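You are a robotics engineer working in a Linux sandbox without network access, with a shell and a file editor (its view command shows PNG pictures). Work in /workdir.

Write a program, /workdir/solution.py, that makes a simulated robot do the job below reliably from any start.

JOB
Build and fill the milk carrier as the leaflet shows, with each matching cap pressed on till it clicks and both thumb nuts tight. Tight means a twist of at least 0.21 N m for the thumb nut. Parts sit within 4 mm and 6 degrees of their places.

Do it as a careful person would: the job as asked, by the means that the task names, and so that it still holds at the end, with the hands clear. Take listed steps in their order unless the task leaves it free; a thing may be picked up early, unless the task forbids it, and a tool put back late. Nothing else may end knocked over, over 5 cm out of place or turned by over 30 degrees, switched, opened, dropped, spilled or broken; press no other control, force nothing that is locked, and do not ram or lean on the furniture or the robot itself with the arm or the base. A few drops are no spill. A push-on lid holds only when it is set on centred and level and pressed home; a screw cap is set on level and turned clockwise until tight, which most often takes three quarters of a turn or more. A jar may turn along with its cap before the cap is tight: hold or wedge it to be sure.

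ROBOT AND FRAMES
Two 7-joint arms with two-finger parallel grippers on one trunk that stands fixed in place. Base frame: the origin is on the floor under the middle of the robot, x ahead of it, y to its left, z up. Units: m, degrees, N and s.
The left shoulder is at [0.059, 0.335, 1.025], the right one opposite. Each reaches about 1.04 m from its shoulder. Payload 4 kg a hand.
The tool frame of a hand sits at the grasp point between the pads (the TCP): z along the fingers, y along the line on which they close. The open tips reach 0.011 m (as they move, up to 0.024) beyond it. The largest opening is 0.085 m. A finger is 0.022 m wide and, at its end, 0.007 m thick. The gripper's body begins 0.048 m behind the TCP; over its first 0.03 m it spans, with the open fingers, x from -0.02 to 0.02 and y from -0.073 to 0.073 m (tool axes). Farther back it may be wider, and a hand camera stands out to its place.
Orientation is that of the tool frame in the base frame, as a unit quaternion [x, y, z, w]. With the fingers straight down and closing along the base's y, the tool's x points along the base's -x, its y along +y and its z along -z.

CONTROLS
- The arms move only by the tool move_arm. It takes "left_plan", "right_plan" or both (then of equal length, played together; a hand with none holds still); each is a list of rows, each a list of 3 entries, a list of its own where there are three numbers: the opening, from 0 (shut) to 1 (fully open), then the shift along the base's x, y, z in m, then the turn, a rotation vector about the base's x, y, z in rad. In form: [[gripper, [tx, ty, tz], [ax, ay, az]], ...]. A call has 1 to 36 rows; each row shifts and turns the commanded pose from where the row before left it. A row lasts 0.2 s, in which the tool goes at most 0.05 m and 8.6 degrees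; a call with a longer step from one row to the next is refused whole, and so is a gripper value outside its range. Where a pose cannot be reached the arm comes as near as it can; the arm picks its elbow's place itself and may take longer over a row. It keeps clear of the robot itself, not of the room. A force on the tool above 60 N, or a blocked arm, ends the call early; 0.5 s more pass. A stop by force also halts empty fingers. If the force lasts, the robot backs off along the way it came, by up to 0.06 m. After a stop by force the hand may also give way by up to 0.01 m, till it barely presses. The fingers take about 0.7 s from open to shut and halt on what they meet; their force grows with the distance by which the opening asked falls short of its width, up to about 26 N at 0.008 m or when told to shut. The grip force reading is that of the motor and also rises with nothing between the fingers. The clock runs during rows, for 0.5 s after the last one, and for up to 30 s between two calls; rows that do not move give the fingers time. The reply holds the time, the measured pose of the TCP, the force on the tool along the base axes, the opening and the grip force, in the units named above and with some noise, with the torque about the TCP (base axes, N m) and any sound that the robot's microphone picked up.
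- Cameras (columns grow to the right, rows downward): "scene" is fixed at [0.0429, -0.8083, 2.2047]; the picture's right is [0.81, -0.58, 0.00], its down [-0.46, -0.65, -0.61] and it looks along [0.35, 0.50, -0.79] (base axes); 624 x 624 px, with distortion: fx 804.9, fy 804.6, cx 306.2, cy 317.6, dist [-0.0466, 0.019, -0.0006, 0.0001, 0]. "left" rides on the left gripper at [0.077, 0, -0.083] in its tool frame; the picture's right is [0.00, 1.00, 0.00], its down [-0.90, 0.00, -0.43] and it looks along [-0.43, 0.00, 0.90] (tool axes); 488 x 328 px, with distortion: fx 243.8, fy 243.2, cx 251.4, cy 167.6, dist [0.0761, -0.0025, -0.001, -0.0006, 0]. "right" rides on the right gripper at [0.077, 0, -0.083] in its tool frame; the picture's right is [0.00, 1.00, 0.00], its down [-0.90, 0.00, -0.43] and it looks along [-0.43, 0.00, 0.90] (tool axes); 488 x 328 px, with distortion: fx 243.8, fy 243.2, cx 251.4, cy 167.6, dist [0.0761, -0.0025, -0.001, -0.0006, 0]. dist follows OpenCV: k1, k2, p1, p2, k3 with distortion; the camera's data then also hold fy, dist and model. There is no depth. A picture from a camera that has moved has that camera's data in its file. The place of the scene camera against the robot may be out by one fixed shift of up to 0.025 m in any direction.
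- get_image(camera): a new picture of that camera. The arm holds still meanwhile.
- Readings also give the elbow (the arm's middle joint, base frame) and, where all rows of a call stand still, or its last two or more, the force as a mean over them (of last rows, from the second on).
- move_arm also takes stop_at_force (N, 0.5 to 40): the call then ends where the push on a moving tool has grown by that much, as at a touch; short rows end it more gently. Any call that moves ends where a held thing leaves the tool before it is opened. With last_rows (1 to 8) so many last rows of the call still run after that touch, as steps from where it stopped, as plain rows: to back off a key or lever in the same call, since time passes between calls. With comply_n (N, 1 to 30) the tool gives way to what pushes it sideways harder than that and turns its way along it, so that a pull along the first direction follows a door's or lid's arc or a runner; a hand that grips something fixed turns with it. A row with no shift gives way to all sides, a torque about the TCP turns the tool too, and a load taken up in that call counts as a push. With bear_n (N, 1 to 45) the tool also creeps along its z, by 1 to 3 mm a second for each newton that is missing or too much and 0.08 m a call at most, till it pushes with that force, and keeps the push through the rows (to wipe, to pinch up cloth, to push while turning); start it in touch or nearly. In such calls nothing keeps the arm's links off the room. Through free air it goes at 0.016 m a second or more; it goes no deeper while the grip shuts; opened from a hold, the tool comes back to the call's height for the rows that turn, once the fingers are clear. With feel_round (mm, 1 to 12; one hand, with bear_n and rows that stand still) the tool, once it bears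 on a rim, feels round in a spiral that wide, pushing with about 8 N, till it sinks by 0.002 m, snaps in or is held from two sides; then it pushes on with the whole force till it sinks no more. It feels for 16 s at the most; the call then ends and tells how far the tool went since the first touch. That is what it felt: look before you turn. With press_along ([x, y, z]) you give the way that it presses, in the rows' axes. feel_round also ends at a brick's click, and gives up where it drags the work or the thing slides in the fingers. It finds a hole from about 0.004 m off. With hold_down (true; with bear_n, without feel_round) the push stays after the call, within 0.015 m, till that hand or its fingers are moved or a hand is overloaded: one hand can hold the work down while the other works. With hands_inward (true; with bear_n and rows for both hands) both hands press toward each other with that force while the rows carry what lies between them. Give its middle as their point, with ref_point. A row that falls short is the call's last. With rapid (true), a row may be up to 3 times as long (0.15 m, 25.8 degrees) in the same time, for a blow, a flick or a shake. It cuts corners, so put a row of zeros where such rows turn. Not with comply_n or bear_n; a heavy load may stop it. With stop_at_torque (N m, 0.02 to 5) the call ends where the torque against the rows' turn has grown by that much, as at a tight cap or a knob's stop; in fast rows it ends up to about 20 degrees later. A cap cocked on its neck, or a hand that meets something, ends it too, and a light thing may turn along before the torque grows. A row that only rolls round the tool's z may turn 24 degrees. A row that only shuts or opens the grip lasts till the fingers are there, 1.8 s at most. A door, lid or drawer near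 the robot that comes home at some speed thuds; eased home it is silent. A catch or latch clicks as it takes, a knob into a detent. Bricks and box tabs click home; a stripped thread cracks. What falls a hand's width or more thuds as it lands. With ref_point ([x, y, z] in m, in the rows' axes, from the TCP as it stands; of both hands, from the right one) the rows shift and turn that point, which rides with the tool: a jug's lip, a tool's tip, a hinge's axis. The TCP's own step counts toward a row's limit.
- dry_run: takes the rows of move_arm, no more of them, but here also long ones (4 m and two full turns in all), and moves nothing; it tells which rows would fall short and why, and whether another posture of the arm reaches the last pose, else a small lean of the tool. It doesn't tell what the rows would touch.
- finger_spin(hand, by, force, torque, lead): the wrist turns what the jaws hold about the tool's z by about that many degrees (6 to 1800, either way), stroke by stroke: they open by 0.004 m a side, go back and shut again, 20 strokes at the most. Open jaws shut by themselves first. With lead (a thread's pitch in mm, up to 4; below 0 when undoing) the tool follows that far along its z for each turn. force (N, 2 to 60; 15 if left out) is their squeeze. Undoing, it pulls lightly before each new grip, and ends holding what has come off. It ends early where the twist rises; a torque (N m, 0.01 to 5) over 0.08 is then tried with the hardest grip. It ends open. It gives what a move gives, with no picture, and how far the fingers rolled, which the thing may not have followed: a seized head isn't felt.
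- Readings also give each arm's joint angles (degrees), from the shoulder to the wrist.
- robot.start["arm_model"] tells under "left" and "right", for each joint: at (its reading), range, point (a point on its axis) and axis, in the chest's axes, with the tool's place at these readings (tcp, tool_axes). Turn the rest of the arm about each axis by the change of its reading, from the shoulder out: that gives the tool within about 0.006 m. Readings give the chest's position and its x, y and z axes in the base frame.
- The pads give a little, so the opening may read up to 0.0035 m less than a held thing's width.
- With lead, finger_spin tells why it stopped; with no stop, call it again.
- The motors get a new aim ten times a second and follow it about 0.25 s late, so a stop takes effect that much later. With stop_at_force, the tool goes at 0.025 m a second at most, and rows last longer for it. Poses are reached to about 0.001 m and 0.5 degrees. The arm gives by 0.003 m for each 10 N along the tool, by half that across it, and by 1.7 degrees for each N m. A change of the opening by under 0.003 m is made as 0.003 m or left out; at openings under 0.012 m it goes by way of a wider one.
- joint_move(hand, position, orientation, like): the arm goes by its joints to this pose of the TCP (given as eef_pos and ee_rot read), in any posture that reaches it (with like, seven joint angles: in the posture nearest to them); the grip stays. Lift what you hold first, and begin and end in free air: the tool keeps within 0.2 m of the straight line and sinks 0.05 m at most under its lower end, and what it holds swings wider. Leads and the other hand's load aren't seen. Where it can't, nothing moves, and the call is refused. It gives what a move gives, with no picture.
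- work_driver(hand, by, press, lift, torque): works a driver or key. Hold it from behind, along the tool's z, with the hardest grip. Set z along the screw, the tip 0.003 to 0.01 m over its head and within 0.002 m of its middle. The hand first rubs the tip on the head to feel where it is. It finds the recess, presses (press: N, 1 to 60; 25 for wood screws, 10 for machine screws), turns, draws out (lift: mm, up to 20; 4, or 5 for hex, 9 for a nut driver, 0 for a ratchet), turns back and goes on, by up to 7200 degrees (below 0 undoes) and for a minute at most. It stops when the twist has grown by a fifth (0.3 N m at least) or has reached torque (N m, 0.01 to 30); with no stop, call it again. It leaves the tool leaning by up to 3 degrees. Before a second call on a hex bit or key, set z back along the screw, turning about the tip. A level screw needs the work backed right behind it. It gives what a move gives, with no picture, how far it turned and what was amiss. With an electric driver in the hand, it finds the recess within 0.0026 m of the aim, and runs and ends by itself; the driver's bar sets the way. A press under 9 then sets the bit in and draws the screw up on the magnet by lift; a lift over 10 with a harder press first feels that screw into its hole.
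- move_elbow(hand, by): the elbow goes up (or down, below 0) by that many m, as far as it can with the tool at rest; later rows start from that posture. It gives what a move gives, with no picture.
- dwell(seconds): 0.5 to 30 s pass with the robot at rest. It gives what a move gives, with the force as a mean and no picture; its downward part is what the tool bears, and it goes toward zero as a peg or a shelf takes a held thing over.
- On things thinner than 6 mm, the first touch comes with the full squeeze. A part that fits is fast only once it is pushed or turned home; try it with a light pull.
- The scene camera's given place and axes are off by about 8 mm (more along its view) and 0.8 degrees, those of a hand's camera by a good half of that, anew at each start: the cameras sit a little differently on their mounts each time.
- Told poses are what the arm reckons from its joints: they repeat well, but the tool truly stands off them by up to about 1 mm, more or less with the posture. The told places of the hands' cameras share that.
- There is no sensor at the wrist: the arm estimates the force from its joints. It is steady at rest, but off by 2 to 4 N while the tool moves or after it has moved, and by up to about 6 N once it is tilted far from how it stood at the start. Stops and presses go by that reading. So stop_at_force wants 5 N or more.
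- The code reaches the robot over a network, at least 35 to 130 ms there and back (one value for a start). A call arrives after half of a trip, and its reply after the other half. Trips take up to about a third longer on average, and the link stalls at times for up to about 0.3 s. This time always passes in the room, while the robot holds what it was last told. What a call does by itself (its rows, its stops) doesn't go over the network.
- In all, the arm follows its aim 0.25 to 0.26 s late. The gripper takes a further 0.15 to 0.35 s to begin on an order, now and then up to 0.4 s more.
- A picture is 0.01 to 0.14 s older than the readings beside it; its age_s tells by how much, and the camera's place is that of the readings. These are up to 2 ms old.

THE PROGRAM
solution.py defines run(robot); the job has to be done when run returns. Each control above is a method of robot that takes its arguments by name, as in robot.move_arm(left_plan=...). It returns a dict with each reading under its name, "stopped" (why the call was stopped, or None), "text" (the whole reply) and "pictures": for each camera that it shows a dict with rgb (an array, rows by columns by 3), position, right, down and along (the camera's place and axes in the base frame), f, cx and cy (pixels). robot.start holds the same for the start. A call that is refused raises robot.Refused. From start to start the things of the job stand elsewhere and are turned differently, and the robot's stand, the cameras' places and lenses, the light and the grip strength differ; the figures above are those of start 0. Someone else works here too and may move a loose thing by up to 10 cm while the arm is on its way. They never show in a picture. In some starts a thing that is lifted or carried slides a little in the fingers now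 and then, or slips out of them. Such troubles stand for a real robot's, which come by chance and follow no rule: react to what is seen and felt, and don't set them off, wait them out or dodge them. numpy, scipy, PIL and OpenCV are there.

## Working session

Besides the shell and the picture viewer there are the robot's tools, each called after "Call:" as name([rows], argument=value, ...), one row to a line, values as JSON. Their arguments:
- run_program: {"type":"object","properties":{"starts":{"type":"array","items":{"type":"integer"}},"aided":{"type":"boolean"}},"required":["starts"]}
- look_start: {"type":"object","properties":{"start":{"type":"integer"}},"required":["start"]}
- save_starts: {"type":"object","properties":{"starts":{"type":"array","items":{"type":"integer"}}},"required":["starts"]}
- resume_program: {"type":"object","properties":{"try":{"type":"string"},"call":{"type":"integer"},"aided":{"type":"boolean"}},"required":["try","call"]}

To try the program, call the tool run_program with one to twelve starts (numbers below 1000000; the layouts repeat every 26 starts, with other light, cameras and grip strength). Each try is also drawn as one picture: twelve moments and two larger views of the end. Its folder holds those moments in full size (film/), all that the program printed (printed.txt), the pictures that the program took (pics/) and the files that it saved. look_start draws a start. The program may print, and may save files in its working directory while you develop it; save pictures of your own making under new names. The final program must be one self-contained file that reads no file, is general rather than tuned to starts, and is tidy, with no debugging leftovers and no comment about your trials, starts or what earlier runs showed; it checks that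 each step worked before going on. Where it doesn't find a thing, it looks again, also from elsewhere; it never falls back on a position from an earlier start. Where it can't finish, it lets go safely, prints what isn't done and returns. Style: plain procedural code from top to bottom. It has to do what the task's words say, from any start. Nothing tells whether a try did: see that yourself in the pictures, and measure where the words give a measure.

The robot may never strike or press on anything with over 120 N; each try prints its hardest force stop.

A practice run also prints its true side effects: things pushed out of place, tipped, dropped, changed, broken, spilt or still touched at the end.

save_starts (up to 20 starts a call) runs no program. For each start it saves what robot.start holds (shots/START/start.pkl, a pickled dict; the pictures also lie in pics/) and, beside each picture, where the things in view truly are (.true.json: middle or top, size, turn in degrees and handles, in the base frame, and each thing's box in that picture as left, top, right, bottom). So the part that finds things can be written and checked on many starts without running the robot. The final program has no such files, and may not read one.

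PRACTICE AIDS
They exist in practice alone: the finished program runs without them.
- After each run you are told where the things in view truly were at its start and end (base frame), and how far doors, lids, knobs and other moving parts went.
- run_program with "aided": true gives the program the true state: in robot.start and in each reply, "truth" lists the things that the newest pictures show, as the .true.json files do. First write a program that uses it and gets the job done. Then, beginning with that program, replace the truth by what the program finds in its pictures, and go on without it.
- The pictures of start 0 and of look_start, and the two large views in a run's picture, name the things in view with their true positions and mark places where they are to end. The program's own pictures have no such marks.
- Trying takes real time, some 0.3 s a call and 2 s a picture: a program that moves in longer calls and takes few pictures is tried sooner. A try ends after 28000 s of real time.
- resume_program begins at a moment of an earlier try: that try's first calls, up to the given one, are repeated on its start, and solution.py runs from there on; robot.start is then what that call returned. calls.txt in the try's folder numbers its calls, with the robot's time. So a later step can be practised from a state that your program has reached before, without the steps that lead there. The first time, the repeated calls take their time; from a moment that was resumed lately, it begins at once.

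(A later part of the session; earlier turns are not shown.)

```bash
cd /workdir; cat src/d_plan.py
```

```text
# ---------------------------------------------------------------- planning

# A way to hold a thing: its width between the pads, the room left on each side of it, the height of the finger tips on it,
# the places along it, the hand's leans and its turns against the thing, how far it is lifted straight up,
# the frame on the thing in which all this is measured, and how awkward the hold is.
Hold = namedtuple("Hold", "width spare height places leans turns lift face cost", defaults=((0,), range(-40, 46, 5), (0,), 0.012, np.eye(4), 0.0))
HOLDS = {"end board": [Hold(0.01, 0.005, 0.133, (-0.034, -0.029, 0.029, 0.034), range(-30, 31, 3), (0, 180), 0.024)],
         "long divider": [Hold(0.012, 0.004, 0.037, (-0.045, -0.012, -0.006, 0, 0.006, 0.012, 0.045), range(-30, 31, 3), lift=0.022)],
         "side board": [Hold(0.008, 0.004, 0.04, np.arange(-0.04, 0.041, 0.01), lift=0.022)],
         "short divider": [Hold(0.006, 0.003, 0.03, (-0.03, -0.024, 0.024, 0.03), lift=0.022)],
         "block": [Hold(0.026, 0.006, 0.074), Hold(0.053, 0.005, 0.078, turns=(90,))],
         "bottle": [Hold(0.033, 0.007, 0.121)],
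         "cap": [Hold(0.04, 0.007, 0.002)],
         "nut": [Hold(0.028, 0.007, 0.002)],
         "bar": [Hold(0.017, 0.004, 0.002, np.arange(-0.06, 0.061, 0.02))],
         "floor": [Hold(0.006, 0.01, ROD_TOP - 0.022, turns=(0, 30, -30))]}
# The parts by which a thing that has fallen over can be pinched, and along which of its axes.
PINCHES = {of_kind: [(KINDS[of_kind]["boxes"][0], axis) for axis in "yz"] for of_kind in PLAIN}
PINCHES.update({"end board": [(box(-0.04, 0.04, -0.005, 0.005, 0.079, 0.16), "y"), (box(-0.083, 0.083, -0.005, 0.011, 0, 0.071), "y"),
                              (box(-0.063, 0.063, 0.005, 0.011, 0, 0.071), "z")]
                + [(box(x - 0.0115, x + 0.0115, -0.005, 0.005, -0.026, 0), "x") for x in (-0.04, 0.04)],
                "block": [(box(-0.0265, 0.0265, -0.013, 0.013, 0, 0.098), axis) for axis in "yx"],
                "bottle": [(box(-0.009, 0.009, -0.027, 0.027, 0.02, 0.09), "y")],
                "cap": [(box(-0.009, 0.009, -0.02, 0.02, 0, 0.016), "y"), (box(-0.02, 0.02, -0.009, 0.009, 0, 0.016), "z")],
                "nut": [(box(-0.009, 0.009, -0.014, 0.014, 0.006, 0.016), "y"), (box(-0.014, 0.014, -0.007, 0.007, 0, 0.016), "z")]})
CRUISE, HOVER, RAKE, MARGIN = TABLE + 0.16, 0.04, 0.07, 0.024


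def obstacles(side):
    """The boxes of the things that a hand doesn't hold, and of the other hand."""
    idle = HANDS[other(side)]
    return np.concatenate([boxes_but(HANDS[side]["holds"]), frame_of(idle["aim"]) @ hand_boxes(idle["opening"])])


def outline_of(side):
    """The boxes of a hand and of what it holds, in its tool frame."""
    hand = HANDS[side]
    if not hand["holds"]:
        return hand_boxes(hand["opening"])
    return np.concatenate([hand_boxes(hand["hold"].width), hand["grip"] @ model_of(hand["holds"])["boxes"]])


def room(poses, outline, fixed, far=0.03):
    poses = np.atleast_2d(poses)
    return np.concatenate([[]] + [gaps(frames_of(poses[first:first + 200])[:, None] @ outline, fixed, far) for first in range(0, len(poses), 200)])


def lowest(poses, outline):
    return lowest_of(frames_of(poses)[:, None] @ outline)


def within_reach(side, pose, margin=0.012):
    """The pose, leaned and shifted sideways as little as it takes to bring it well within reach."""
    steps = np.diag([0.01, 0.01, 0, 0, 2 * DEG, 2 * DEG])
    for _ in range(60):
        trials = pose + np.vstack([np.zeros(6), steps, -steps])
        best = np.argmax(np.minimum(limits(side, trials) - margin, 0).sum(0))
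        if best == 0:
            break
        pose = trials[best]
    return pose


def strain(side, path, outline, fixed):
    """By how much a path leaves the arm's reach or comes nearer to things than its ends make it."""
    poses = np.vstack([path[0], between(path, 0.012, 4 * DEG)])
    free, inside = room(poses, outline, fixed, 0.02), reach(side, poses)
    way = gone(poses * [1, 1, 1, 0.3, 0.3, 0.3])
    needed = np.minimum(np.minimum(free[0] + 0.04 * way, free[-1] + 0.04 * (way[-1] - way)), 0.02) - 0.002
    return np.maximum(needed - free, 0) + np.maximum(min(inside[0], inside[-1], 0) - 0.001 - inside, 0)


def route(side, goal):
    """The corners of a way to the goal: up above the loose things, across and down again."""
    start, outline, fixed = HANDS[side]["aim"], outline_of(side), obstacles(side)
    corners = np.array([start, (start + goal) / 2, goal])
    if np.linalg.norm((goal - start)[:2]) < 0.04 or lowest(corners, outline).min() > CRUISE:
        if not strain(side, [start, goal], outline, fixed).any():
            return [goal]
    best, least = None, np.inf
    for height in CRUISE + np.array([0, 0.045, 0.075, 0.11, 0.15]):
        via = corners
        for _ in range(2):
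            via = np.array([within_reach(side, pose + UP * max(0, height - low)) for pose, low in zip(via, lowest(via, outline))])
        cost = strain(side, [start, *via, goal], outline, fixed).sum()
        if cost < least:
            best, least = via, cost
        if cost == 0:
            break
    for _ in range(400):
        if least == 0:
            break
        via = best + DICE.normal(size=(3, 6)) * [0.02, 0.02, 0.02, 0.15, 0.06, 0.06] * DICE.choice([0, 0, 0.3, 1, 2.5], (3, 1))
        cost = strain(side, [start, *via, goal], outline, fixed).sum() + np.maximum(CRUISE - 0.005 - lowest(via[1], outline)[0], 0)
        if cost < least:
            best, least = via, cost
    if strain(side, [start, *best, goal], outline, fixed).max() > 0.004:
        raise Blocked("no clear way for the " + side + " hand")
    return [*best, goal]


def lowered(poses, outline, fixed, needed):
    """The poses at the least heights at which they have the room needed, and how far that is above their heights over the bare table."""
    poses = poses + UP * (TABLE + needed - lowest(poses, outline))[:, None]
    blocked, rise = np.flatnonzero(room(poses, outline, fixed) < needed), np.zeros(len(poses))
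    rise[blocked] = 0.32
    for step in 0.32 / 2 ** np.arange(1, 7):
        rise[blocked] -= step * (room(poses[blocked] + UP * (rise[blocked, None] - step), outline, fixed) >= needed[blocked])
    return poses + UP * rise[:, None], rise


def hazard(places, rise):
    """How badly a thing would fare if it slipped there: worse from high up, worse on top of others, worst near the table's edge."""
    inside = placed(np.linalg.inv(THINGS["table"]["at"]), places)[:, 0]
    return 1 + 4 * (rise > 0) + rise / 0.04 + (np.maximum(0.11 - inside, 0) / 0.022) ** 2


def cheapest(places, costs, first, last):
    """The numbers of the nodes on the cheapest way through a grid with these places and costs per length; None if there is none."""
    number = np.arange(costs.size).reshape(costs.shape)
    pairs = [(number[1:], number[:-1]), (number[:, 1:], number[:, :-1]), (number[1:, 1:], number[:-1, :-1]), (number[1:, :-1], number[:-1, 1:])]
    a, b = (np.concatenate([pair[k].ravel() for pair in pairs]) for k in (0, 1))
    weights = np.linalg.norm(places[a] - places[b], axis=1) * (costs.flat[a] + costs.flat[b])
    before = dijkstra(csr_matrix((weights + 1e-9, (a, b)), (costs.size,) * 2), False, last, True)[1]
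    nodes = [first]
    while nodes[-1] not in (last, -9999):
        nodes.append(before[nodes[-1]])
    return nodes if nodes[-1] == last else None


def low_route(side, goal):
    """Poses that lead a loaded hand to the goal as low as is clear, and where it can over the open table; None if there are none."""
    start, outline, fixed = HANDS[side]["aim"], outline_of(side), obstacles(side)
    across = np.array([*unit(np.cross(UP[:3], (goal - start)[:3])), 0, 0, 0])
    grid = np.vstack([start, between([start, goal], 0.02, 6 * DEG)])[:, None] + np.arange(-12, 13)[:, None] * 0.02 * across
    poses, ends = grid.reshape(-1, 6), np.array([start, goal])
    away = np.linalg.norm((poses[:, None] - ends) * [1, 1, 0, 0.1, 0.1, 0.1], axis=2)
    poses, rise = lowered(poses, outline, fixed, np.minimum((room(ends, outline, fixed) - 0.001 + 0.3 * away).min(1), MARGIN))
    costs = hazard((frames_of(poses) @ HANDS[side]["grip"])[:, :3, 3], rise) + np.maximum(0.01 - reach(side, poses), 0) * 1000
    nodes = cheapest(poses[:, :3], np.where(rise < 0.32, costs, np.inf).reshape(grid.shape[:2]), 12, len(poses) - 13)
    if nodes is None:
        return None
    path = np.vstack([start, poses[nodes], goal])
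    path[2:-2, :2] = (path[1:-3, :2] + 2 * path[2:-2, :2] + path[3:-1, :2]) / 4
    way = gone(path * [1, 1, 0, 1, 1, 1])
    path[1:-1, 2] = (path[:, 2] - 5 * np.maximum(np.abs(way[1:-1, None] - way) - 0.015, 0)).max(1)
    path[2:-2] = [pose if reach(side, pose)[0] > 0.002 else within_reach(side, pose, 0.003) for pose in path[2:-2]]
    return path if strain(side, path, outline, fixed).max() < 0.006 else None


def tips_at(where, lean, opening):
    """The tool frame with the finger tips at this frame's origin, pointing down and leaning toward its x."""
    return where @ frame(tilt=(0, -lean)) @ np.diag([1.0, -1, -1, 1]) @ frame(z=-tip_of(opening))


def grips_of(hold, leans=None):
    """Tool frames in the thing's own frame, and how awkward each is."""
    frames, costs = [], []
    for turn, place, lean in itertools.product(hold.turns, hold.places, np.array(hold.leans if leans is None else leans) * DEG):
        tips = hold.height + (0.011 if hold.height < 0.01 else 0.004) * abs(np.sin(lean))
        frames.append(tips_at(hold.face @ frame(place, 0, tips, turn * DEG), lean, hold.width))
        costs.append(0.006 * abs(lean - 5 * DEG) + 0.04 * abs(place) + 0.003 * (turn == 90) + hold.cost)
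    return np.array(frames), np.array(costs) + DICE.normal(size=len(costs)) * 0.001 * min(STATE["misses"], 3)


def odd_holds(of_kind):
    """Holds from all sides and at several depths on the parts by which a thing can be pinched."""
    holds, leans, heart = [], np.arange(-45, 46, 15), KINDS[of_kind]["boxes"][:, :3, 3].mean(0)
    for (part, axis), quarter in itertools.product(PINCHES[of_kind], range(4)):
        face = {"x": frame(yaw=90 * DEG), "y": frame(), "z": frame(tilt=(90 * DEG, 0))}[axis] @ frame(tilt=(0, quarter * 90 * DEG))
        long, half, high = np.abs(face[:3, :3].T @ part[:3, :3]).sum(1)
        face[:3, 3] = part[:3, 3] - high * face[:3, 2]
        depths = [depth for depth in (0.024, 0.012, 2 * high - 0.002, 2 * high - 0.0035) if depth <= min(0.024, 2 * high + 0.007)]
        places = np.linspace(0.006 - long, long - 0.006, 2 * int(np.ceil(long / 0.022)) + 1) if long > 0.016 else [0]
        for depth, place, turn in itertools.product(depths, places, (0, 180)):
            cost = 0.002 + 0.04 * np.linalg.norm(part[:3, 3] - heart) + 0.00003 / min(depth, 2 * high)
            hold = Hold(2 * half, min(0.004, WIDEST / 2 - half), 2 * high - depth, [place], leans[np.abs(leans) < (20 if depth < 0.011 else 50)], [turn], 0.02, face, cost)
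            clear = gaps(grips_of(hold)[0][:, None] @ hand_boxes(hold.width + 0.004), KINDS[of_kind]["boxes"]) > 0.0012
            holds += [hold._replace(leans=hold.leans[clear])] * int(clear.any())
    return holds


def turns_of(of_kind):
    """The turns about the upright after which a thing looks the same."""
    step = KINDS[of_kind]["symmetry"] or 15 * DEG
    return np.array([frame(yaw=yaw) for yaw in np.arange(0, 2 * np.pi - 0.01, step)])


def backed(where, distance):
    """Tool frames drawn back along their fingers."""
    return where @ frame(z=-distance)


def rate(side, hold, paths, release, fixed):
    """How well a hand can follow each path of tool frames with the thing, and open and draw back at its frame number `release`."""
    width, spare = hold[:2]
    shape = paths.shape[:-3]
    paths = paths.reshape(-1, *paths.shape[-3:])
    frames = np.concatenate([paths, paths[:, [release]], backed(paths[:, [release]], 0.02), backed(paths[:, [release]], HOVER)], 1)
    poses = poses_of(side, frames).reshape(len(paths), -1, 6)
    inside = reach(side, poses.reshape(-1, 6)).reshape(len(paths), -1).min(1) - (np.ptp(poses[..., 3], axis=1) > np.pi)
    merit, good = np.full(len(paths), -np.inf), np.flatnonzero(inside > 0)
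    if len(good):
        free = np.minimum(room(poses[good, :-3].reshape(-1, 6), hand_boxes(width), fixed, 0.01).reshape(len(good), -1).min(1),
                          room(poses[good, -3:].reshape(-1, 6), hand_boxes(width + 2 * spare), fixed, 0.01).reshape(len(good), -1).min(1))
        roll = np.abs(poses[good, 0, 3] - azimuth(side, poses[good, 0]))
        merit[good] = np.where(free > 0.0015, np.minimum(free, 0.007) + 0.25 * np.minimum(inside[good], 0.02) - 0.0006 * roll, -np.inf)
    return merit.reshape(shape)


def plan(of_kind, where, ways, fixed, leans=None, holds=None):
    """The best hand and grip to take a thing and lead it along one of the ways (lists of its frames); None if there is none."""
    same, best = turns_of(of_kind), None
    ways = np.concatenate([np.array(way) @ same[:, None] for way in ways])
    for side, hold in itertools.product(STATE["sides"], holds or HOLDS[of_kind]):
        grips, costs = grips_of(hold, leans)
        starts = np.array([where, frame(z=hold.lift) @ where]) @ same[:, None]
        taking = rate(side, hold, starts @ grips[:, None, None], 0, fixed)
        useful = np.flatnonzero(np.isfinite(taking.max(1)))
        if len(useful):
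            giving = rate(side, hold, ways @ grips[useful, None, None], -1, fixed)
            merit = taking[useful].max(1) + giving.max(1) - costs[useful]
            i = np.argmax(merit)
            if merit[i] > (best["merit"] if best else -np.inf):
                turn = same[np.argmax(taking[useful[i]])]
                best = {"merit": merit[i], "side": side, "hold": hold, "grip": turn @ grips[useful[i]],
                        "way": ways[np.argmax(giving[i])] @ np.linalg.inv(turn)}
    return best


def grasps(of_kind, where, fixed, holds, sides):
    """The grips by which these hands can take a thing there or leave it there, best first; with no place given, all of them."""
    found = []
    for side, hold in itertools.product(sides, holds):
        grips, costs = grips_of(hold)
        grips = turns_of(of_kind)[:, None] @ grips
        ease = np.zeros(grips.shape[:2]) if where is None else rate(side, hold, np.array([where, frame(z=hold.lift) @ where]) @ grips[:, :, None], 0, fixed)
        found += [{"merit": ease[i, j] - costs[j], "side": side, "hold": hold, "grip": grips[i, j]} for i, j in np.argwhere(np.isfinite(ease))]
    return sorted(found, key=lambda grasp: -grasp["merit"])


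def swept_by(grasp):
    """The boxes that a hand fills as it comes wide open to a thing in the other hand, shuts on it and leaves it, in the thing's frame."""
    shut, wide = hand_boxes(grasp["hold"].width), hand_boxes(opened_for(grasp["hold"]))
    return grasp["grip"] @ np.concatenate([shut, wide, frame(z=-HOVER / 2) @ wide, frame(z=-HOVER) @ wide])


def opened_for(hold):
    return min(hold.width + 0.02, WIDEST)


def meeting_costs(frames, giver, taker, start):
    """How awkward and how hazardous it is to pass a thing at each of the frames; infinite where the arms can't."""
    wrists = {grasp["side"]: backed(frames @ grasp["grip"], WRIST)[:, :3, 3] for grasp in (giver, taker)}
    good = ((wrists["left"] - wrists["right"])[:, 1] > 0.28) & (np.minimum(*wrists.values()) > [0.25, -9, TABLE + 0.06]).all(1)
    costs = hazard(frames[:, :3, 3], 2 * (frames[:, 2, 3] - TABLE))
    for grasp, first, weight in ((giver, pose_of(giver["side"], start @ giver["grip"]), 10), (taker, parking(taker["side"]), 3)):
        poses, drawn = (poses_of(grasp["side"], backed(frames @ grasp["grip"], distance)) for distance in (0, HOVER))
        inside = np.minimum(reach(grasp["side"], poses), reach(grasp["side"], drawn))
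        good &= inside > 0.025
        costs += weight * np.linalg.norm((poses - first) * [1, 1, 1, 0.15, 0.15, 0.15], axis=1) - 60 * np.minimum(inside, 0.06)
    return np.where(good, costs, np.inf)


def meeting_place(giver, taker, start, fixed):
    """A frame for a thing, low over the table and not far from its start, at which both hands can hold it; None if there is none."""
    frames = random_frames(DICE.uniform([0.4, -0.5, TABLE + 0.05], [0.85, 0.5, TABLE + 0.32], (40000, 3)))
    boxes = np.concatenate([swept_by(giver), swept_by(taker)])
    for spread in (0.03, 0.02, 0.02, 0.01, 0):
        costs = meeting_costs(frames, giver, taker, start)
        clear = (where for where in frames[np.argsort(costs)[:min(np.isfinite(costs).sum(), 400)]] if gaps((where @ boxes)[None], fixed)[0] > 0.025)
        best = list(itertools.islice(clear, 6))
        if not best or not spread:
            return best[0] if best else None
        frames = np.array(best + [moved(where, DICE.normal(size=6) * spread * np.repeat([1, 5], 3)) for where in best * 50])


def plan_passes(giver, start, stages, fixed):
    """Grips, one from each stage, by which a held thing is passed from hand to hand, each with the frame at which the hands meet; None if there are none."""
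    if not stages:
        return []
    takers = [taker for taker in stages[0] if taker["side"] != giver["side"]]
    takers = [takers[i] for i in sorted(DICE.permutation(len(takers))[:600])]
    takers = (taker for taker in takers if gaps(swept_by(taker)[None], swept_by(giver), 0.003)[0] > 0.0025)
    for taker in itertools.islice(takers, 0, 12, 4):
        meeting = meeting_place(giver, taker, start, fixed)
        rest = None if meeting is None else plan_passes(taker, meeting, stages[1:], fixed)
        if rest is not None:
            return [dict(taker, meeting=meeting), *rest]
    return None


def plan_seating(of_kind, where, seats, floor, fixed):
    """A plan that brings a part to one of the seats. A nut needs an upright hand, to be turned."""
    ways = [floor @ np.array(way) for seat in seats for way in ways_to(of_kind, seat)]
    return plan(of_kind, where, ways, fixed, (0,) if of_kind == "nut" else None)


def ways_to(of_kind, seat):
    """The ways by which a part goes to its seat, as frames on the carrier's floor."""
    if of_kind == "end board":
        return [[seat @ frame(0, 0.02, 0.055), seat @ frame(z=0.028), seat]]
    if of_kind in ("long divider", "side board"):
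        inward = frame(-0.45 * seat[0, 3], 0, 0.1)
        return [[inward @ seat @ frame(yaw=yaw), seat @ frame(z=0.094), seat] for yaw in (-28 * DEG, 28 * DEG)]
    return [[seat @ frame(z={"cap": 0.055, "bar": 0.05, "nut": 0.028}.get(of_kind, 0.094)), seat]]


BOTTLE_SEATS = [(x, y, "red" if x * y > 0 else "green") for x in (-0.0355, 0.0355) for y in (0.0505, -0.0505)]
SEATS = {"end board": [frame(0, -0.091), frame(0, 0.091, yaw=np.pi)],
         "long divider": [frame(yaw=90 * DEG)],
         "side board": [frame(x, yaw=90 * DEG) for x in (0.069, -0.069)],
         "short divider": [frame(0, y) for y in (-0.018, 0.018)],
         "block": [frame(x) for x in (0.0355, -0.0355)],
         "bottle": [frame(x, y) for x, y, _ in BOTTLE_SEATS],
         "cap": [frame(x, y, 0.128) for x, y, _ in BOTTLE_SEATS],
         "bar": [frame(z=0.16, yaw=90 * DEG)],
         "nut": [frame(0, y, 0.1815) for y in (-ROD, ROD)]}
```

```bash
cd /workdir; cat src/f_handle.py
```

```text
# ---------------------------------------------------------------- taking and putting down

def apart(first, second):
    """The distance and the angle between two frames."""
    step = np.linalg.inv(first) @ second
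    return np.linalg.norm(step[:3, 3]), np.linalg.norm(cv2.Rodrigues(step[:3, :3])[0])


def aim_at(side, where):
    """The pose for a tool frame near the hand's present one."""
    return pose_of(side, where, HANDS[side]["aim"][3])


def opening_for(name, side, grip):
    """The opening with which to come down over a thing: as wide as its neighbours let it be, in case it leans."""
    width, spare = HANDS[side]["hold"][:2]
    poses = poses_of(side, [backed(THINGS[name]["at"] @ grip, distance) for distance in (0, HOVER / 2, HOVER)])
    openings = np.minimum(width + 2 * spare + np.array([0.012, 0.008, 0.004]), WIDEST)
    return next((opening for opening in openings if room(poses, hand_boxes(opening), boxes_but(name, "table")).min() > 0.004), width + 2 * spare)


def close_in(name, side, grip):
    """Bring the open hand over the thing, looking on the way. Returns whether the thing is still where it was."""
    before, opening, whole = THINGS[name]["at"], opening_for(name, side, grip), THINGS[name]["on"] or name
    hover = pose_of(side, backed(before @ grip, HOVER))
    rise = CRUISE + 0.01 - lowest(hover, hand_boxes(opening))[0]
    if rise > 0.02:
        travel(side, within_reach(side, hover + rise * UP), opening)
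        if refresh([snap(side)]):
            return False
    travel(side, hover, opening)
    views = [snap(side)]
    if not locate(whole, views, (0.003,) if is_astray(name) else (0.003, 0.012)) and THINGS[whole]["doubts"] < 2:
        find_again(whole)
        return False
    shift, turn = apart(before, THINGS[name]["at"])
    return shift < 0.006 and turn < 6 * DEG and not refresh(views)


def between_pads(side, name, planned):
    """A thing's frame in the tool frame, once the pads have centred and squared it."""
    grip = np.linalg.inv(tool(side)) @ THINGS[name]["at"]
    square = np.eye(4)
    square[:3, :3] = cv2.Rodrigues(np.cross(grip[:3, :3] @ planned[:3, 1], [0, 1, 0]))[0]
    grip = square @ grip
    return frame(y=-placed(grip, planned[:3, 3])[1]) @ grip


def let_go(side):
    """Open the fingers a little and draw the hand back along them."""
    width, spare = HANDS[side]["hold"][:2]
    HANDS[side]["holds"] = None
    move(side, opening=max(width + 2 * spare, 0.0125, HANDS[side]["opening"]), rest=2)
    move(side, aim_at(side, backed(frame_of(HANDS[side]["aim"]), HOVER)), step=0.01, rest=1)


def close_on(side, at):
    """Bring the open hand to this tool frame and shut it. Returns whether it holds something as wide as it should; if not, it draws back."""
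    stopped = move(side, aim_at(side, backed(at, 0.8 * HOVER)), aim_at(side, at), step=0.005, rest=1, stop_at_force=8)
    if not stopped:
        move(side, opening=0.0, rest=2)
    if stopped or not is_held(side):
        STATE["misses"] += 1
        let_go(side)
        return False
    return True


def take(name, chosen):
    """Pick a thing up as planned. Returns whether it is in the hand."""
    side, grip = chosen["side"], chosen["grip"]
    HANDS[side]["hold"] = chosen["hold"]
    if not close_in(name, side, grip):
        return False
    if not close_on(side, THINGS[name]["at"] @ grip):
        find_fallen(name)
        return False
    HANDS[side].update(holds=name, grip=between_pads(side, name, grip), source=THINGS[name]["at"])
    THINGS[name].update(on=None, doubts=0)
    STATE["misses"] = 0
    move(side, HANDS[side]["aim"] + chosen["hold"].lift * UP, step=0.005, stop_at_force=20)
    check_held(side)
    return True


def hand_over(name, taker):
    """Pass the held thing to the other hand. Returns whether that has it; if not, the thing is put down."""
    side, giver = taker["side"], other(taker["side"])
    HANDS[side]["hold"] = taker["hold"]
    travel(giver, holding_at(giver, taker["meeting"]))
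    for _ in range(2):
        look_at_load(giver, snap(giver))
        go(side, pose_of(side, backed(THINGS[name]["at"] @ taker["grip"], HOVER)), opened_for(taker["hold"]))
        check_held(giver)
        if close_on(side, THINGS[name]["at"] @ taker["grip"]):
            HANDS[side].update(holds=name, grip=between_pads(side, name, taker["grip"]), source=None)
            let_go(giver)
            check_held(side)
            return True
    check_held(giver)
    put_back(giver)
    return False


def holding_at(side, where):
    """The pose that brings the held thing to this frame."""
    return pose_of(side, where @ np.linalg.inv(HANDS[side]["grip"]))


def look_at_load(side, view, ground=None):
    """Take from the view whether the held thing has slid along the fingers or turned between the pads.

    Of the flat boards and the bar the camera sees only the top, which doesn't tell; they right themselves as they go in.
    Of an end board it tells enough only if the board is known to touch the ground at this height.
    """
    name, hand = HANDS[side]["holds"], HANDS[side]
    telling = side in STATE["sides"] and (ground or THINGS[name]["kind"] not in (*PLAIN, "end board"))
    seen = telling and trace(dict(view, rim=-30), name, 0.001)
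    if not seen:
        return
    lever = max(0.03, 0.6 * np.linalg.norm(hand["grip"][:3, 3]))
    slips = np.array(list(itertools.product(np.arange(-24, 40) * 0.0005, np.arange(-0.25, 0.25, 0.0005 / lever), np.arange(-2, 3) * 0.0005)))
    steps = np.tile(np.eye(4), (len(slips), 1, 1))
    steps[:, :3, :3] = Rotation.from_rotvec(slips[:, 1:2] * [0, 1, 0]).as_matrix()
    steps[:, :3, 3] = slips[:, [2, 1, 0]] * [1, 0, 1] + [0, 0, 0.012] - 0.012 * steps[:, :3, 2]
    points = placed(hand["grip"], seen["points"])
    moves = np.array([shifts(seen, view["tool"] @ step @ hand["grip"]) for step in (frame(z=0.002), frame(tilt=(0, 0.002 / lever)))])
    weights = np.minimum(np.abs(moves).max(0) / 2, 1) ** 2 * (np.abs(seen["normal"][:, 1]) > 0.7 if ground else 1)
    use = weights > 0.1
    merit = np.concatenate([edge_match(view, view["tool"] @ some, points[use], seen["normal"][use], weights[use]) for some in np.array_split(steps, 20)])
    if ground:
        boxes = (view["tool"] @ steps @ hand["grip"])[:, None] @ model_of(name)["boxes"]
        risen = boxes[:, 0, 2, 3] - boxes_of([name])[0, 2, 3]
        merit -= 200 * np.maximum(np.abs(lowest_of(boxes) - ground) - 0.0008, 0) + 60 * np.maximum(np.maximum(risen, -slips[:, 0]) - 0.0008, 0)
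    sizes = np.abs(slips * [1, lever, 1])
    best = np.argmax(merit - np.minimum(sizes[:, :2], 0.003).sum(1) * 30 - sizes @ [3, 3, 30])
    if sizes[best, :2].max() > 0.0017 and merit[best] > merit[sizes[:, :2].max(1) < 0.0006].max() + 0.16:
        hand["grip"] = steps[best] @ hand["grip"]
        THINGS[name]["at"] = view["tool"] @ hand["grip"]


def put_down(side, spot):
    name = HANDS[side]["holds"]
    travel(side, holding_at(side, frame(z=0.035) @ spot))
    look_at_load(side, snap(side))
    move(side, holding_at(side, frame(z=0.008) @ spot), step=0.004, stop_at_force=8)
    move(side, holding_at(side, frame(z=-0.0015) @ spot), step=0.002, stop_at_force=8)
    doubtful = THINGS[name]["kind"] == "end board" or THINGS[name]["at"][2, 3] > spot[2, 3] + 0.004
    let_go(side)
    THINGS[name]["at"] = spot
    if doubtful or not locate(name, [snap(side)]):
        find_fallen(name)


def ease_off(side):
    """Lower the held thing until it rests on something, and let it go."""
    move(side, HANDS[side]["aim"] + UP * (TABLE - HANDS[side]["aim"][2]), step=0.004, stop_at_force=8)
    let_go(side)


def put_back(side):
    """Put the held thing down where it was taken, or straight below if it came from the other hand."""
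    name = HANDS[side]["holds"]
    if HANDS[side]["source"] is not None:
        return put_down(side, HANDS[side]["source"])
    park(other(side))
    ease_off(side)
    find_fallen(name)


def recover(name, side):
    """Find a thing again that has left the fingers."""
    let_go(side)
    find_fallen(name)


def finished(floor):
    """The boxes of the carrier with all its boards, standing there."""
    boards = [seat @ KINDS[of_kind]["boxes"] for of_kind, seats in SEATS.items() if of_kind not in LOOSE for seat in seats]
    return floor @ np.concatenate([KINDS["floor"]["boxes"], *boards])


def surroundings(floor):
    """The boxes of the fixed things and of the carrier, once it is built there."""
    return np.concatenate([boxes_of(["table", "leaflet", "rack"]), finished(floor)])


def free_spots(name, keep_clear):
    """Places on the open table for a part: first those with room around them, near the arms and away from the table's edge."""
    model, table, views = model_of(name), THINGS["table"]["at"], STATE["survey"]
    yaws = np.arange(0, min(model["symmetry"], np.pi) or 0.1, 30 * DEG)
    spots = np.array([table @ frame(x, -y, model["height"] - TABLE, yaw) for x in np.arange(0.04, 0.4, 0.02) for y in np.arange(0.08, 1.1, 0.02) for yaw in yaws])
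    distance = np.min([np.linalg.norm(spots[:, :2, 3] - HANDS[side]["shoulder"][:2], axis=1) for side in STATE["sides"]], axis=0)
    spots, distance = spots[distance < 0.82], distance[distance < 0.82]
    around = np.abs(model["boxes"][0, [0, 1], [0, 1]]).max() if not model["symmetry"] else model["boxes"][0, [0, 1], [0, 1]]
    hits, shown = probe(views, [cover_map(view, []) for view in views], probes((GREY, oblong(*(around + np.full(2, 0.02))), 0)),
                        np.column_stack([spots[:, :2, 3], np.full(len(spots), TABLE), np.arctan2(spots[:, 1, 0], spots[:, 0, 0])]), False)
    inside = np.linalg.inv(table) @ spots @ model["boxes"][0]
    on_table = ((hits > 0.3 * shown).all(1) | (inside[:, 1, 3] > -0.7)) & (inside[:, 0, 3] - np.abs(inside[:, 0, :3]).sum(1) > 0.015)
    spots, distance = spots[on_table], distance[on_table]
    fixed = np.concatenate([boxes_but(name, "table"), boxes_of(["table"])[:1], keep_clear])
    free = np.concatenate([gaps(spots[first:first + 300, None] @ model["boxes"][:4], fixed, 0.07) for first in range(0, len(spots), 300)])
    merit = free - 0.25 * np.maximum(np.abs(distance - 0.56) - 0.1, 0) - 0.05 * np.linalg.norm(spots[:, :2, 3] - THINGS[name]["at"][:2, 3], axis=1)
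    merit -= 0.7 * np.maximum(0.12 - (np.linalg.inv(table) @ spots)[:, 0, 3], 0)
    return [spots[i] for i in np.argsort(-merit) if free[i] > 0.015]


def good_spots(name, floor, keep_clear, seats):
    """Free spots from which a part can go to one of the seats, once the carrier stands at `floor`."""
    of_kind, others = THINGS[name]["kind"], boxes_but(name, "floor")
    later = np.concatenate([surroundings(floor), others[gaps(others[:, None], keep_clear) > 0.012]]) if of_kind in LOOSE else boxes_but(name)
    spots = free_spots(name, np.concatenate([finished(floor), keep_clear]))
    for spot in spots[:40:2] + spots[40::1 + len(spots) // 100]:
        onward = plan_seating(of_kind, spot, seats or SEATS[of_kind], floor, later)
        if onward and onward["merit"] > 0.01:
            yield spot


def would_swing(name):
    """Whether a thing lies so far over that it would swing in the usual hold."""
    return THINGS[name]["kind"] in ("bottle", "block") and THINGS[name]["at"][2, 2] < 0.8


def ways_to_take(name, fixed):
    of_kind = THINGS[name]["kind"]
    holds = ([] if would_swing(name) else HOLDS[of_kind]) + (odd_holds(of_kind) if is_astray(name) else [])
    return grasps(of_kind, THINGS[name]["at"], fixed, holds, STATE["sides"])


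def plan_aside(name, spots):
    """Grips, one for each hand in turn, by which a part comes to stand on one of the spots, and that spot; no grips if there is no way."""
    of_kind, where, fixed = THINGS[name]["kind"], THINGS[name]["at"], boxes_but(name)
    firsts = ways_to_take(name, fixed)
    holds, tried = list({id(first["hold"]): first["hold"] for first in firsts if first["grip"][2, 2] < -0.3}.values())[:24], []
    for spot in itertools.islice(spots, 0 if not firsts else 12 if is_astray(name) else None):
        tried.append(spot)
        chosen = holds and plan(of_kind, where, [[frame(z=0.035) @ spot, spot]], fixed, holds=holds)
        if chosen:
            return [chosen], chosen["way"][-1]
    for count, spot in itertools.product((0, 1), tried[::4]):
        stages = [grasps(of_kind, None, fixed, odd_holds(of_kind), SIDES) for _ in range(count)] + [grasps(of_kind, spot, fixed, HOLDS[of_kind], SIDES)]
        for first in firsts[:6] + firsts[6::1 + len(firsts) // 8]:
            passes = plan_passes(first, where, stages, fixed)
            if passes:
                return [first, *passes], spot
    return [], None


def set_aside(name, floor, keep_clear=NOTHING, seats=None, depth=0):
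    """Stand a part upright on a better spot. If its neighbours are in the hand's way, they are moved first."""
    for _ in range(6):
        chain, spot = plan_aside(name, good_spots(name, floor, keep_clear, seats))
        try:
            if chain and take(name, chain[0]) and all(hand_over(name, taker) for taker in chain[1:]):
                return put_down(chain[-1]["side"], spot)
        except Dropped as dropped:
            recover(*dropped.args)
        if not chain:
            near = [each for each in neighbours(name, 0.08) if not THINGS[each]["on"] or is_astray(name)]
            if not near or depth > 1:
                break
            freeing = [each for each in near if ways_to_take(name, boxes_but(name, each))]
            tallest = max(freeing or near, key=lambda each: np.ptp(model_of(each)["edges"][:, 2]) - apart(THINGS[name]["at"], THINGS[each]["at"])[0])
            set_aside(tallest, floor, keep_clear, depth=depth + 1)
    raise Trouble(f"the {THINGS[name]['kind']} could not be moved to a better place")


# ---------------------------------------------------------------- making room to work

def ease_of_bar(where, later):
    """How well the bar can be taken from there."""
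    chosen = plan_seating("bar", where, SEATS["bar"], THINGS["floor"]["at"], later) or plan("bar", where, [[where]], later)
    return chosen["merit"] if chosen else -1.0


def drawings(where, later):
    """Ways to draw the bar along its y, about pivots on its axis: how well it can be taken after each, and its frames."""
    for pivot in (10, 0.25, -0.25, 0.12, -0.12):
        for distance in np.arange(0.01, min(0.2, 0.6 * abs(pivot)), 0.01):
            frames = np.array([where @ frame(pivot, yaw=-part / pivot) @ frame(-pivot) for part in np.linspace(0, distance, 6)])
            if gaps(frames[None, -1:] @ KINDS["bar"]["boxes"], later[later[:, 2, 3] > TABLE])[0] < 0.004:
                break
            ease = ease_of_bar(frames[-1], later)
            yield ease - 0.02 * distance, frames, RAKE
            if ease > 0.015:
                break


def pushings(where, later):
    """The same for ways to push it along its length, to where it can then be drawn."""
    for distance in (-0.15, -0.1, -0.05, 0.05, 0.1, 0.15):
        frames = np.array([where @ frame(part) for part in np.linspace(0, distance, 6)])
        if gaps(frames[None, 1:] @ KINDS["bar"]["boxes"], later[later[:, 2, 3] > TABLE])[0] > -0.004:
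            yield max([-1.0] + [way[0] for way in drawings(frames[-1], later)]) - 0.003 - 0.02 * abs(distance), frames, 0.0


def sliding_path(side, frames, opening, fixed):
    """Poses that lead the bar through the frames, with open fingers behind it or shut ones at its end; None if there is no room."""
    best, most = None, 0.0015
    way = np.array([0, 1] if opening else [np.sign((np.linalg.inv(frames[0]) @ frames[-1])[0, 3]), 0])
    frames = [frames[0] @ frame(*-0.006 * way), *frames, frames[-1] @ frame(*-0.004 * way)]
    for place, first, last in itertools.product((0, -0.02, 0.02) if opening else (-0.133 * way[0],), range(10, 46, 5), range(0, 41, 10)):
        stops = []
        for where, lean in zip(frames, np.array([first, *np.linspace(first, last, len(frames) - 2), last]) * DEG):
            behind = way[1] * (0.0085 + 0.011 * np.tan(lean) + 0.011 * np.cos(lean))
            stops.append(tips_at(where @ frame(place, -behind, 0.003 + 0.011 * np.sin(lean), -90 * DEG), lean, opening))
        path = poses_of(side, np.array([backed(stops[0], HOVER), *stops, backed(stops[-1], HOVER)]))
        inside = reach(side, path).min()
        if inside > 0.002:
            merit = min(room(path, hand_boxes(opening), fixed, 0.004).min(), inside) - 0.001 * first * DEG - 0.002 * abs(place)
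            if merit > most:
                best, most = path, merit
    return best


def choose_slide(name, ways, least):
    """The best of the ways that a hand can follow: the loose things in its way, the bar's frames, the hand, its path and its opening."""
    options = []
    for merit, frames, opening in ways:
        in_way = [each for each in loose_things() if each != name and gaps(boxes_of([each])[None], frames @ KINDS["bar"]["boxes"][0])[0] < 0.012]
        if merit > least:
            options.append((merit - 0.003 * len(in_way), in_way, frames, opening))
    for _, in_way, frames, opening in sorted(options, key=lambda option: -option[0])[:15]:
        for side in by_distance(frames[-1, :3, 3], STATE["sides"]):
            path = sliding_path(side, frames, opening, boxes_but(name, *in_way))
            if path is not None:
                return in_way, frames, side, path, opening
    return None


def draw_in(name, later):
    """Where the bar lies too far off to be taken, slide it nearer with the finger tips. Returns whether anything was moved."""
    for count in range(8):
        if THINGS[name]["at"][:2, 1] @ THINGS[name]["at"][:2, 3] > 0:
            THINGS[name]["at"] = THINGS[name]["at"] @ frame(yaw=np.pi)
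        where = THINGS[name]["at"]
        ease = ease_of_bar(where, later)
        slide = ease < 0.01 and (choose_slide(name, drawings(where, later), max(ease, 0) + 0.003)
                                 or ease < 0.004 and choose_slide(name, pushings(where, later), max(ease, -0.003)))
        if not slide:
            return count > 0
        in_way, frames, side, path, opening = slide
        if in_way:
            set_aside(in_way[0], THINGS["floor"]["at"], frames @ KINDS["bar"]["boxes"][0])
            continue
        travel(side, path[0], opening)
        views = [snap(side)]
        if locate(name, views) and apart(where, THINGS[name]["at"])[0] < 0.004:
            move(side, *path[1:-1], step=0.005, turn=3 * DEG, stop_at_force=10)
            move(side, aim_at(side, backed(frame_of(HANDS[side]["aim"]), HOVER)), step=0.01, rest=1)
            THINGS[name]["at"], views = frames[-1], [snap(side)]
        if not locate(name, views):
            find_again(name)
    return True


def is_workable(floor):
    """Whether the arms reach every seat of the boards and nuts with the floor standing there."""
    for of_kind in ("end board", "side board", "nut"):
        for seat in SEATS[of_kind]:
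            sources = [floor @ seat] if of_kind == "nut" else [THINGS["rack"]["at"] @ frame(0, y, z) for _, k, y, z in RACK if k == of_kind]
            chosen = plan_seating(of_kind, sources[0], [seat], floor, NOTHING)
            if not chosen or chosen["merit"] < 0.014:
                return False
    return True


def working_place():
    """Where the floor is to stand: where it is, or else near the table's front edge, beside the rack."""
    floor, table = THINGS["floor"]["at"], THINGS["table"]["at"]
    if is_workable(floor):
        return floor
    beside = (np.linalg.inv(table) @ THINGS["rack"]["at"])[1, 3] - 0.2
    places = [table @ frame(0.12, beside - shift, 0.016, 4 * DEG) for shift in np.arange(0, 0.12, 0.005)]
    return next(place for place in places if gaps((place @ KINDS["floor"]["boxes"])[None], boxes_of(["rack"]))[0] > 0.02)


def floor_path(goal, count):
    start = THINGS["floor"]["at"]
    turn = wrapped(yaw_of(goal) - yaw_of(start))
    return np.array([frame(*(start[:3, 3] + t * (goal - start)[:3, 3]), yaw_of(start) + t * turn) for t in np.linspace(0, 1, count)])


def shift_floor(goal):
    """Take the floor by its two rods and carry it to the goal, just above the table."""
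    views = watch(THINGS["floor"]["at"][:3, 3], 0.33)
    if not locate("floor", views):
        return find_again("floor")
    if refresh(views):
        return
    grips, costs = grips_of(HOLDS["floor"][0])
    path, holds = floor_path(goal, 28), {}
    for side, y in zip(SIDES, (ROD, -ROD)):
        options, HANDS[side]["hold"] = frame(0, y) @ grips, HOLDS["floor"][0]
        merit = rate(side, HOLDS["floor"][0], path[[0, -1]] @ options[:, None], 0, boxes_but(*members("floor"))) - costs
        if not np.isfinite(merit.max()):
            raise Trouble("the rods of the floor are out of reach")
        holds[side] = options[np.argmax(merit)]
    for side in by_distance(HANDS["left"]["aim"]):
        go(side, pose_of(side, backed(path[0] @ holds[side], HOVER)), 0.026)
    if locate("floor", [snap(side) for side in SIDES]) and apart(path[0], THINGS["floor"]["at"])[0] < 0.006:
        path = floor_path(goal, 28)
        stopped = [move(side, aim_at(side, path[0] @ holds[side]), step=0.005, stop_at_force=8) for side in SIDES]
        if not any(stopped):
            for side in SIDES:
                HANDS[side]["opening"] = 0.0
            play({side: np.tile(HANDS[side]["aim"], (6, 1)) for side in SIDES})
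            if all(is_held(side) for side in SIDES):
                lifted = np.array([frame(z=0.003) @ path[0], *(frame(z=0.006) @ path), frame(z=0.003) @ path[-1], path[-1], path[-1]])
                play({side: np.vstack([HANDS[side]["aim"], poses_of(side, lifted @ holds[side])]) for side in SIDES}, stop_at_force=25)
                left, right = (placed(tool(side) @ np.linalg.inv(holds[side]), [0, y, 0]) for side, y in zip(SIDES, (ROD, -ROD)))
                set_frame("floor", frame(*(left + right)[:2] / 2, TABLE + 0.016, np.arctan2((right - left)[0], (left - right)[1])))
        for side in SIDES:
            let_go(side)
        locate("floor", [snap(side) for side in SIDES])


def make_room():
    """Move the floor to where the arms can work on it, and move the loose things that would be out of their reach."""
    goal = working_place()
    for _ in range(4):
        if apart(goal, THINGS["floor"]["at"])[0] < 0.008:
            break
        swept = floor_path(goal, 6) @ KINDS["floor"]["boxes"][0]
        for name in loose_things():
            if gaps(boxes_of([name])[None], swept)[0] < 0.012:
                set_aside(name, goal, swept)
        shift_floor(goal)
    floor = THINGS["floor"]["at"]
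    later = np.concatenate([surroundings(floor), [floor @ box(-0.055, 0.055, -0.07, 0.07, 0, 0.145)]])
    for name in loose_things():
        of_kind, where = THINGS[name]["kind"], THINGS[name]["at"]
        if of_kind == "bar":
            draw_in(name, later)
        elif not plan(of_kind, where, [[where]], later, np.arange(-30, 31, 5)):
            set_aside(name, floor)
```

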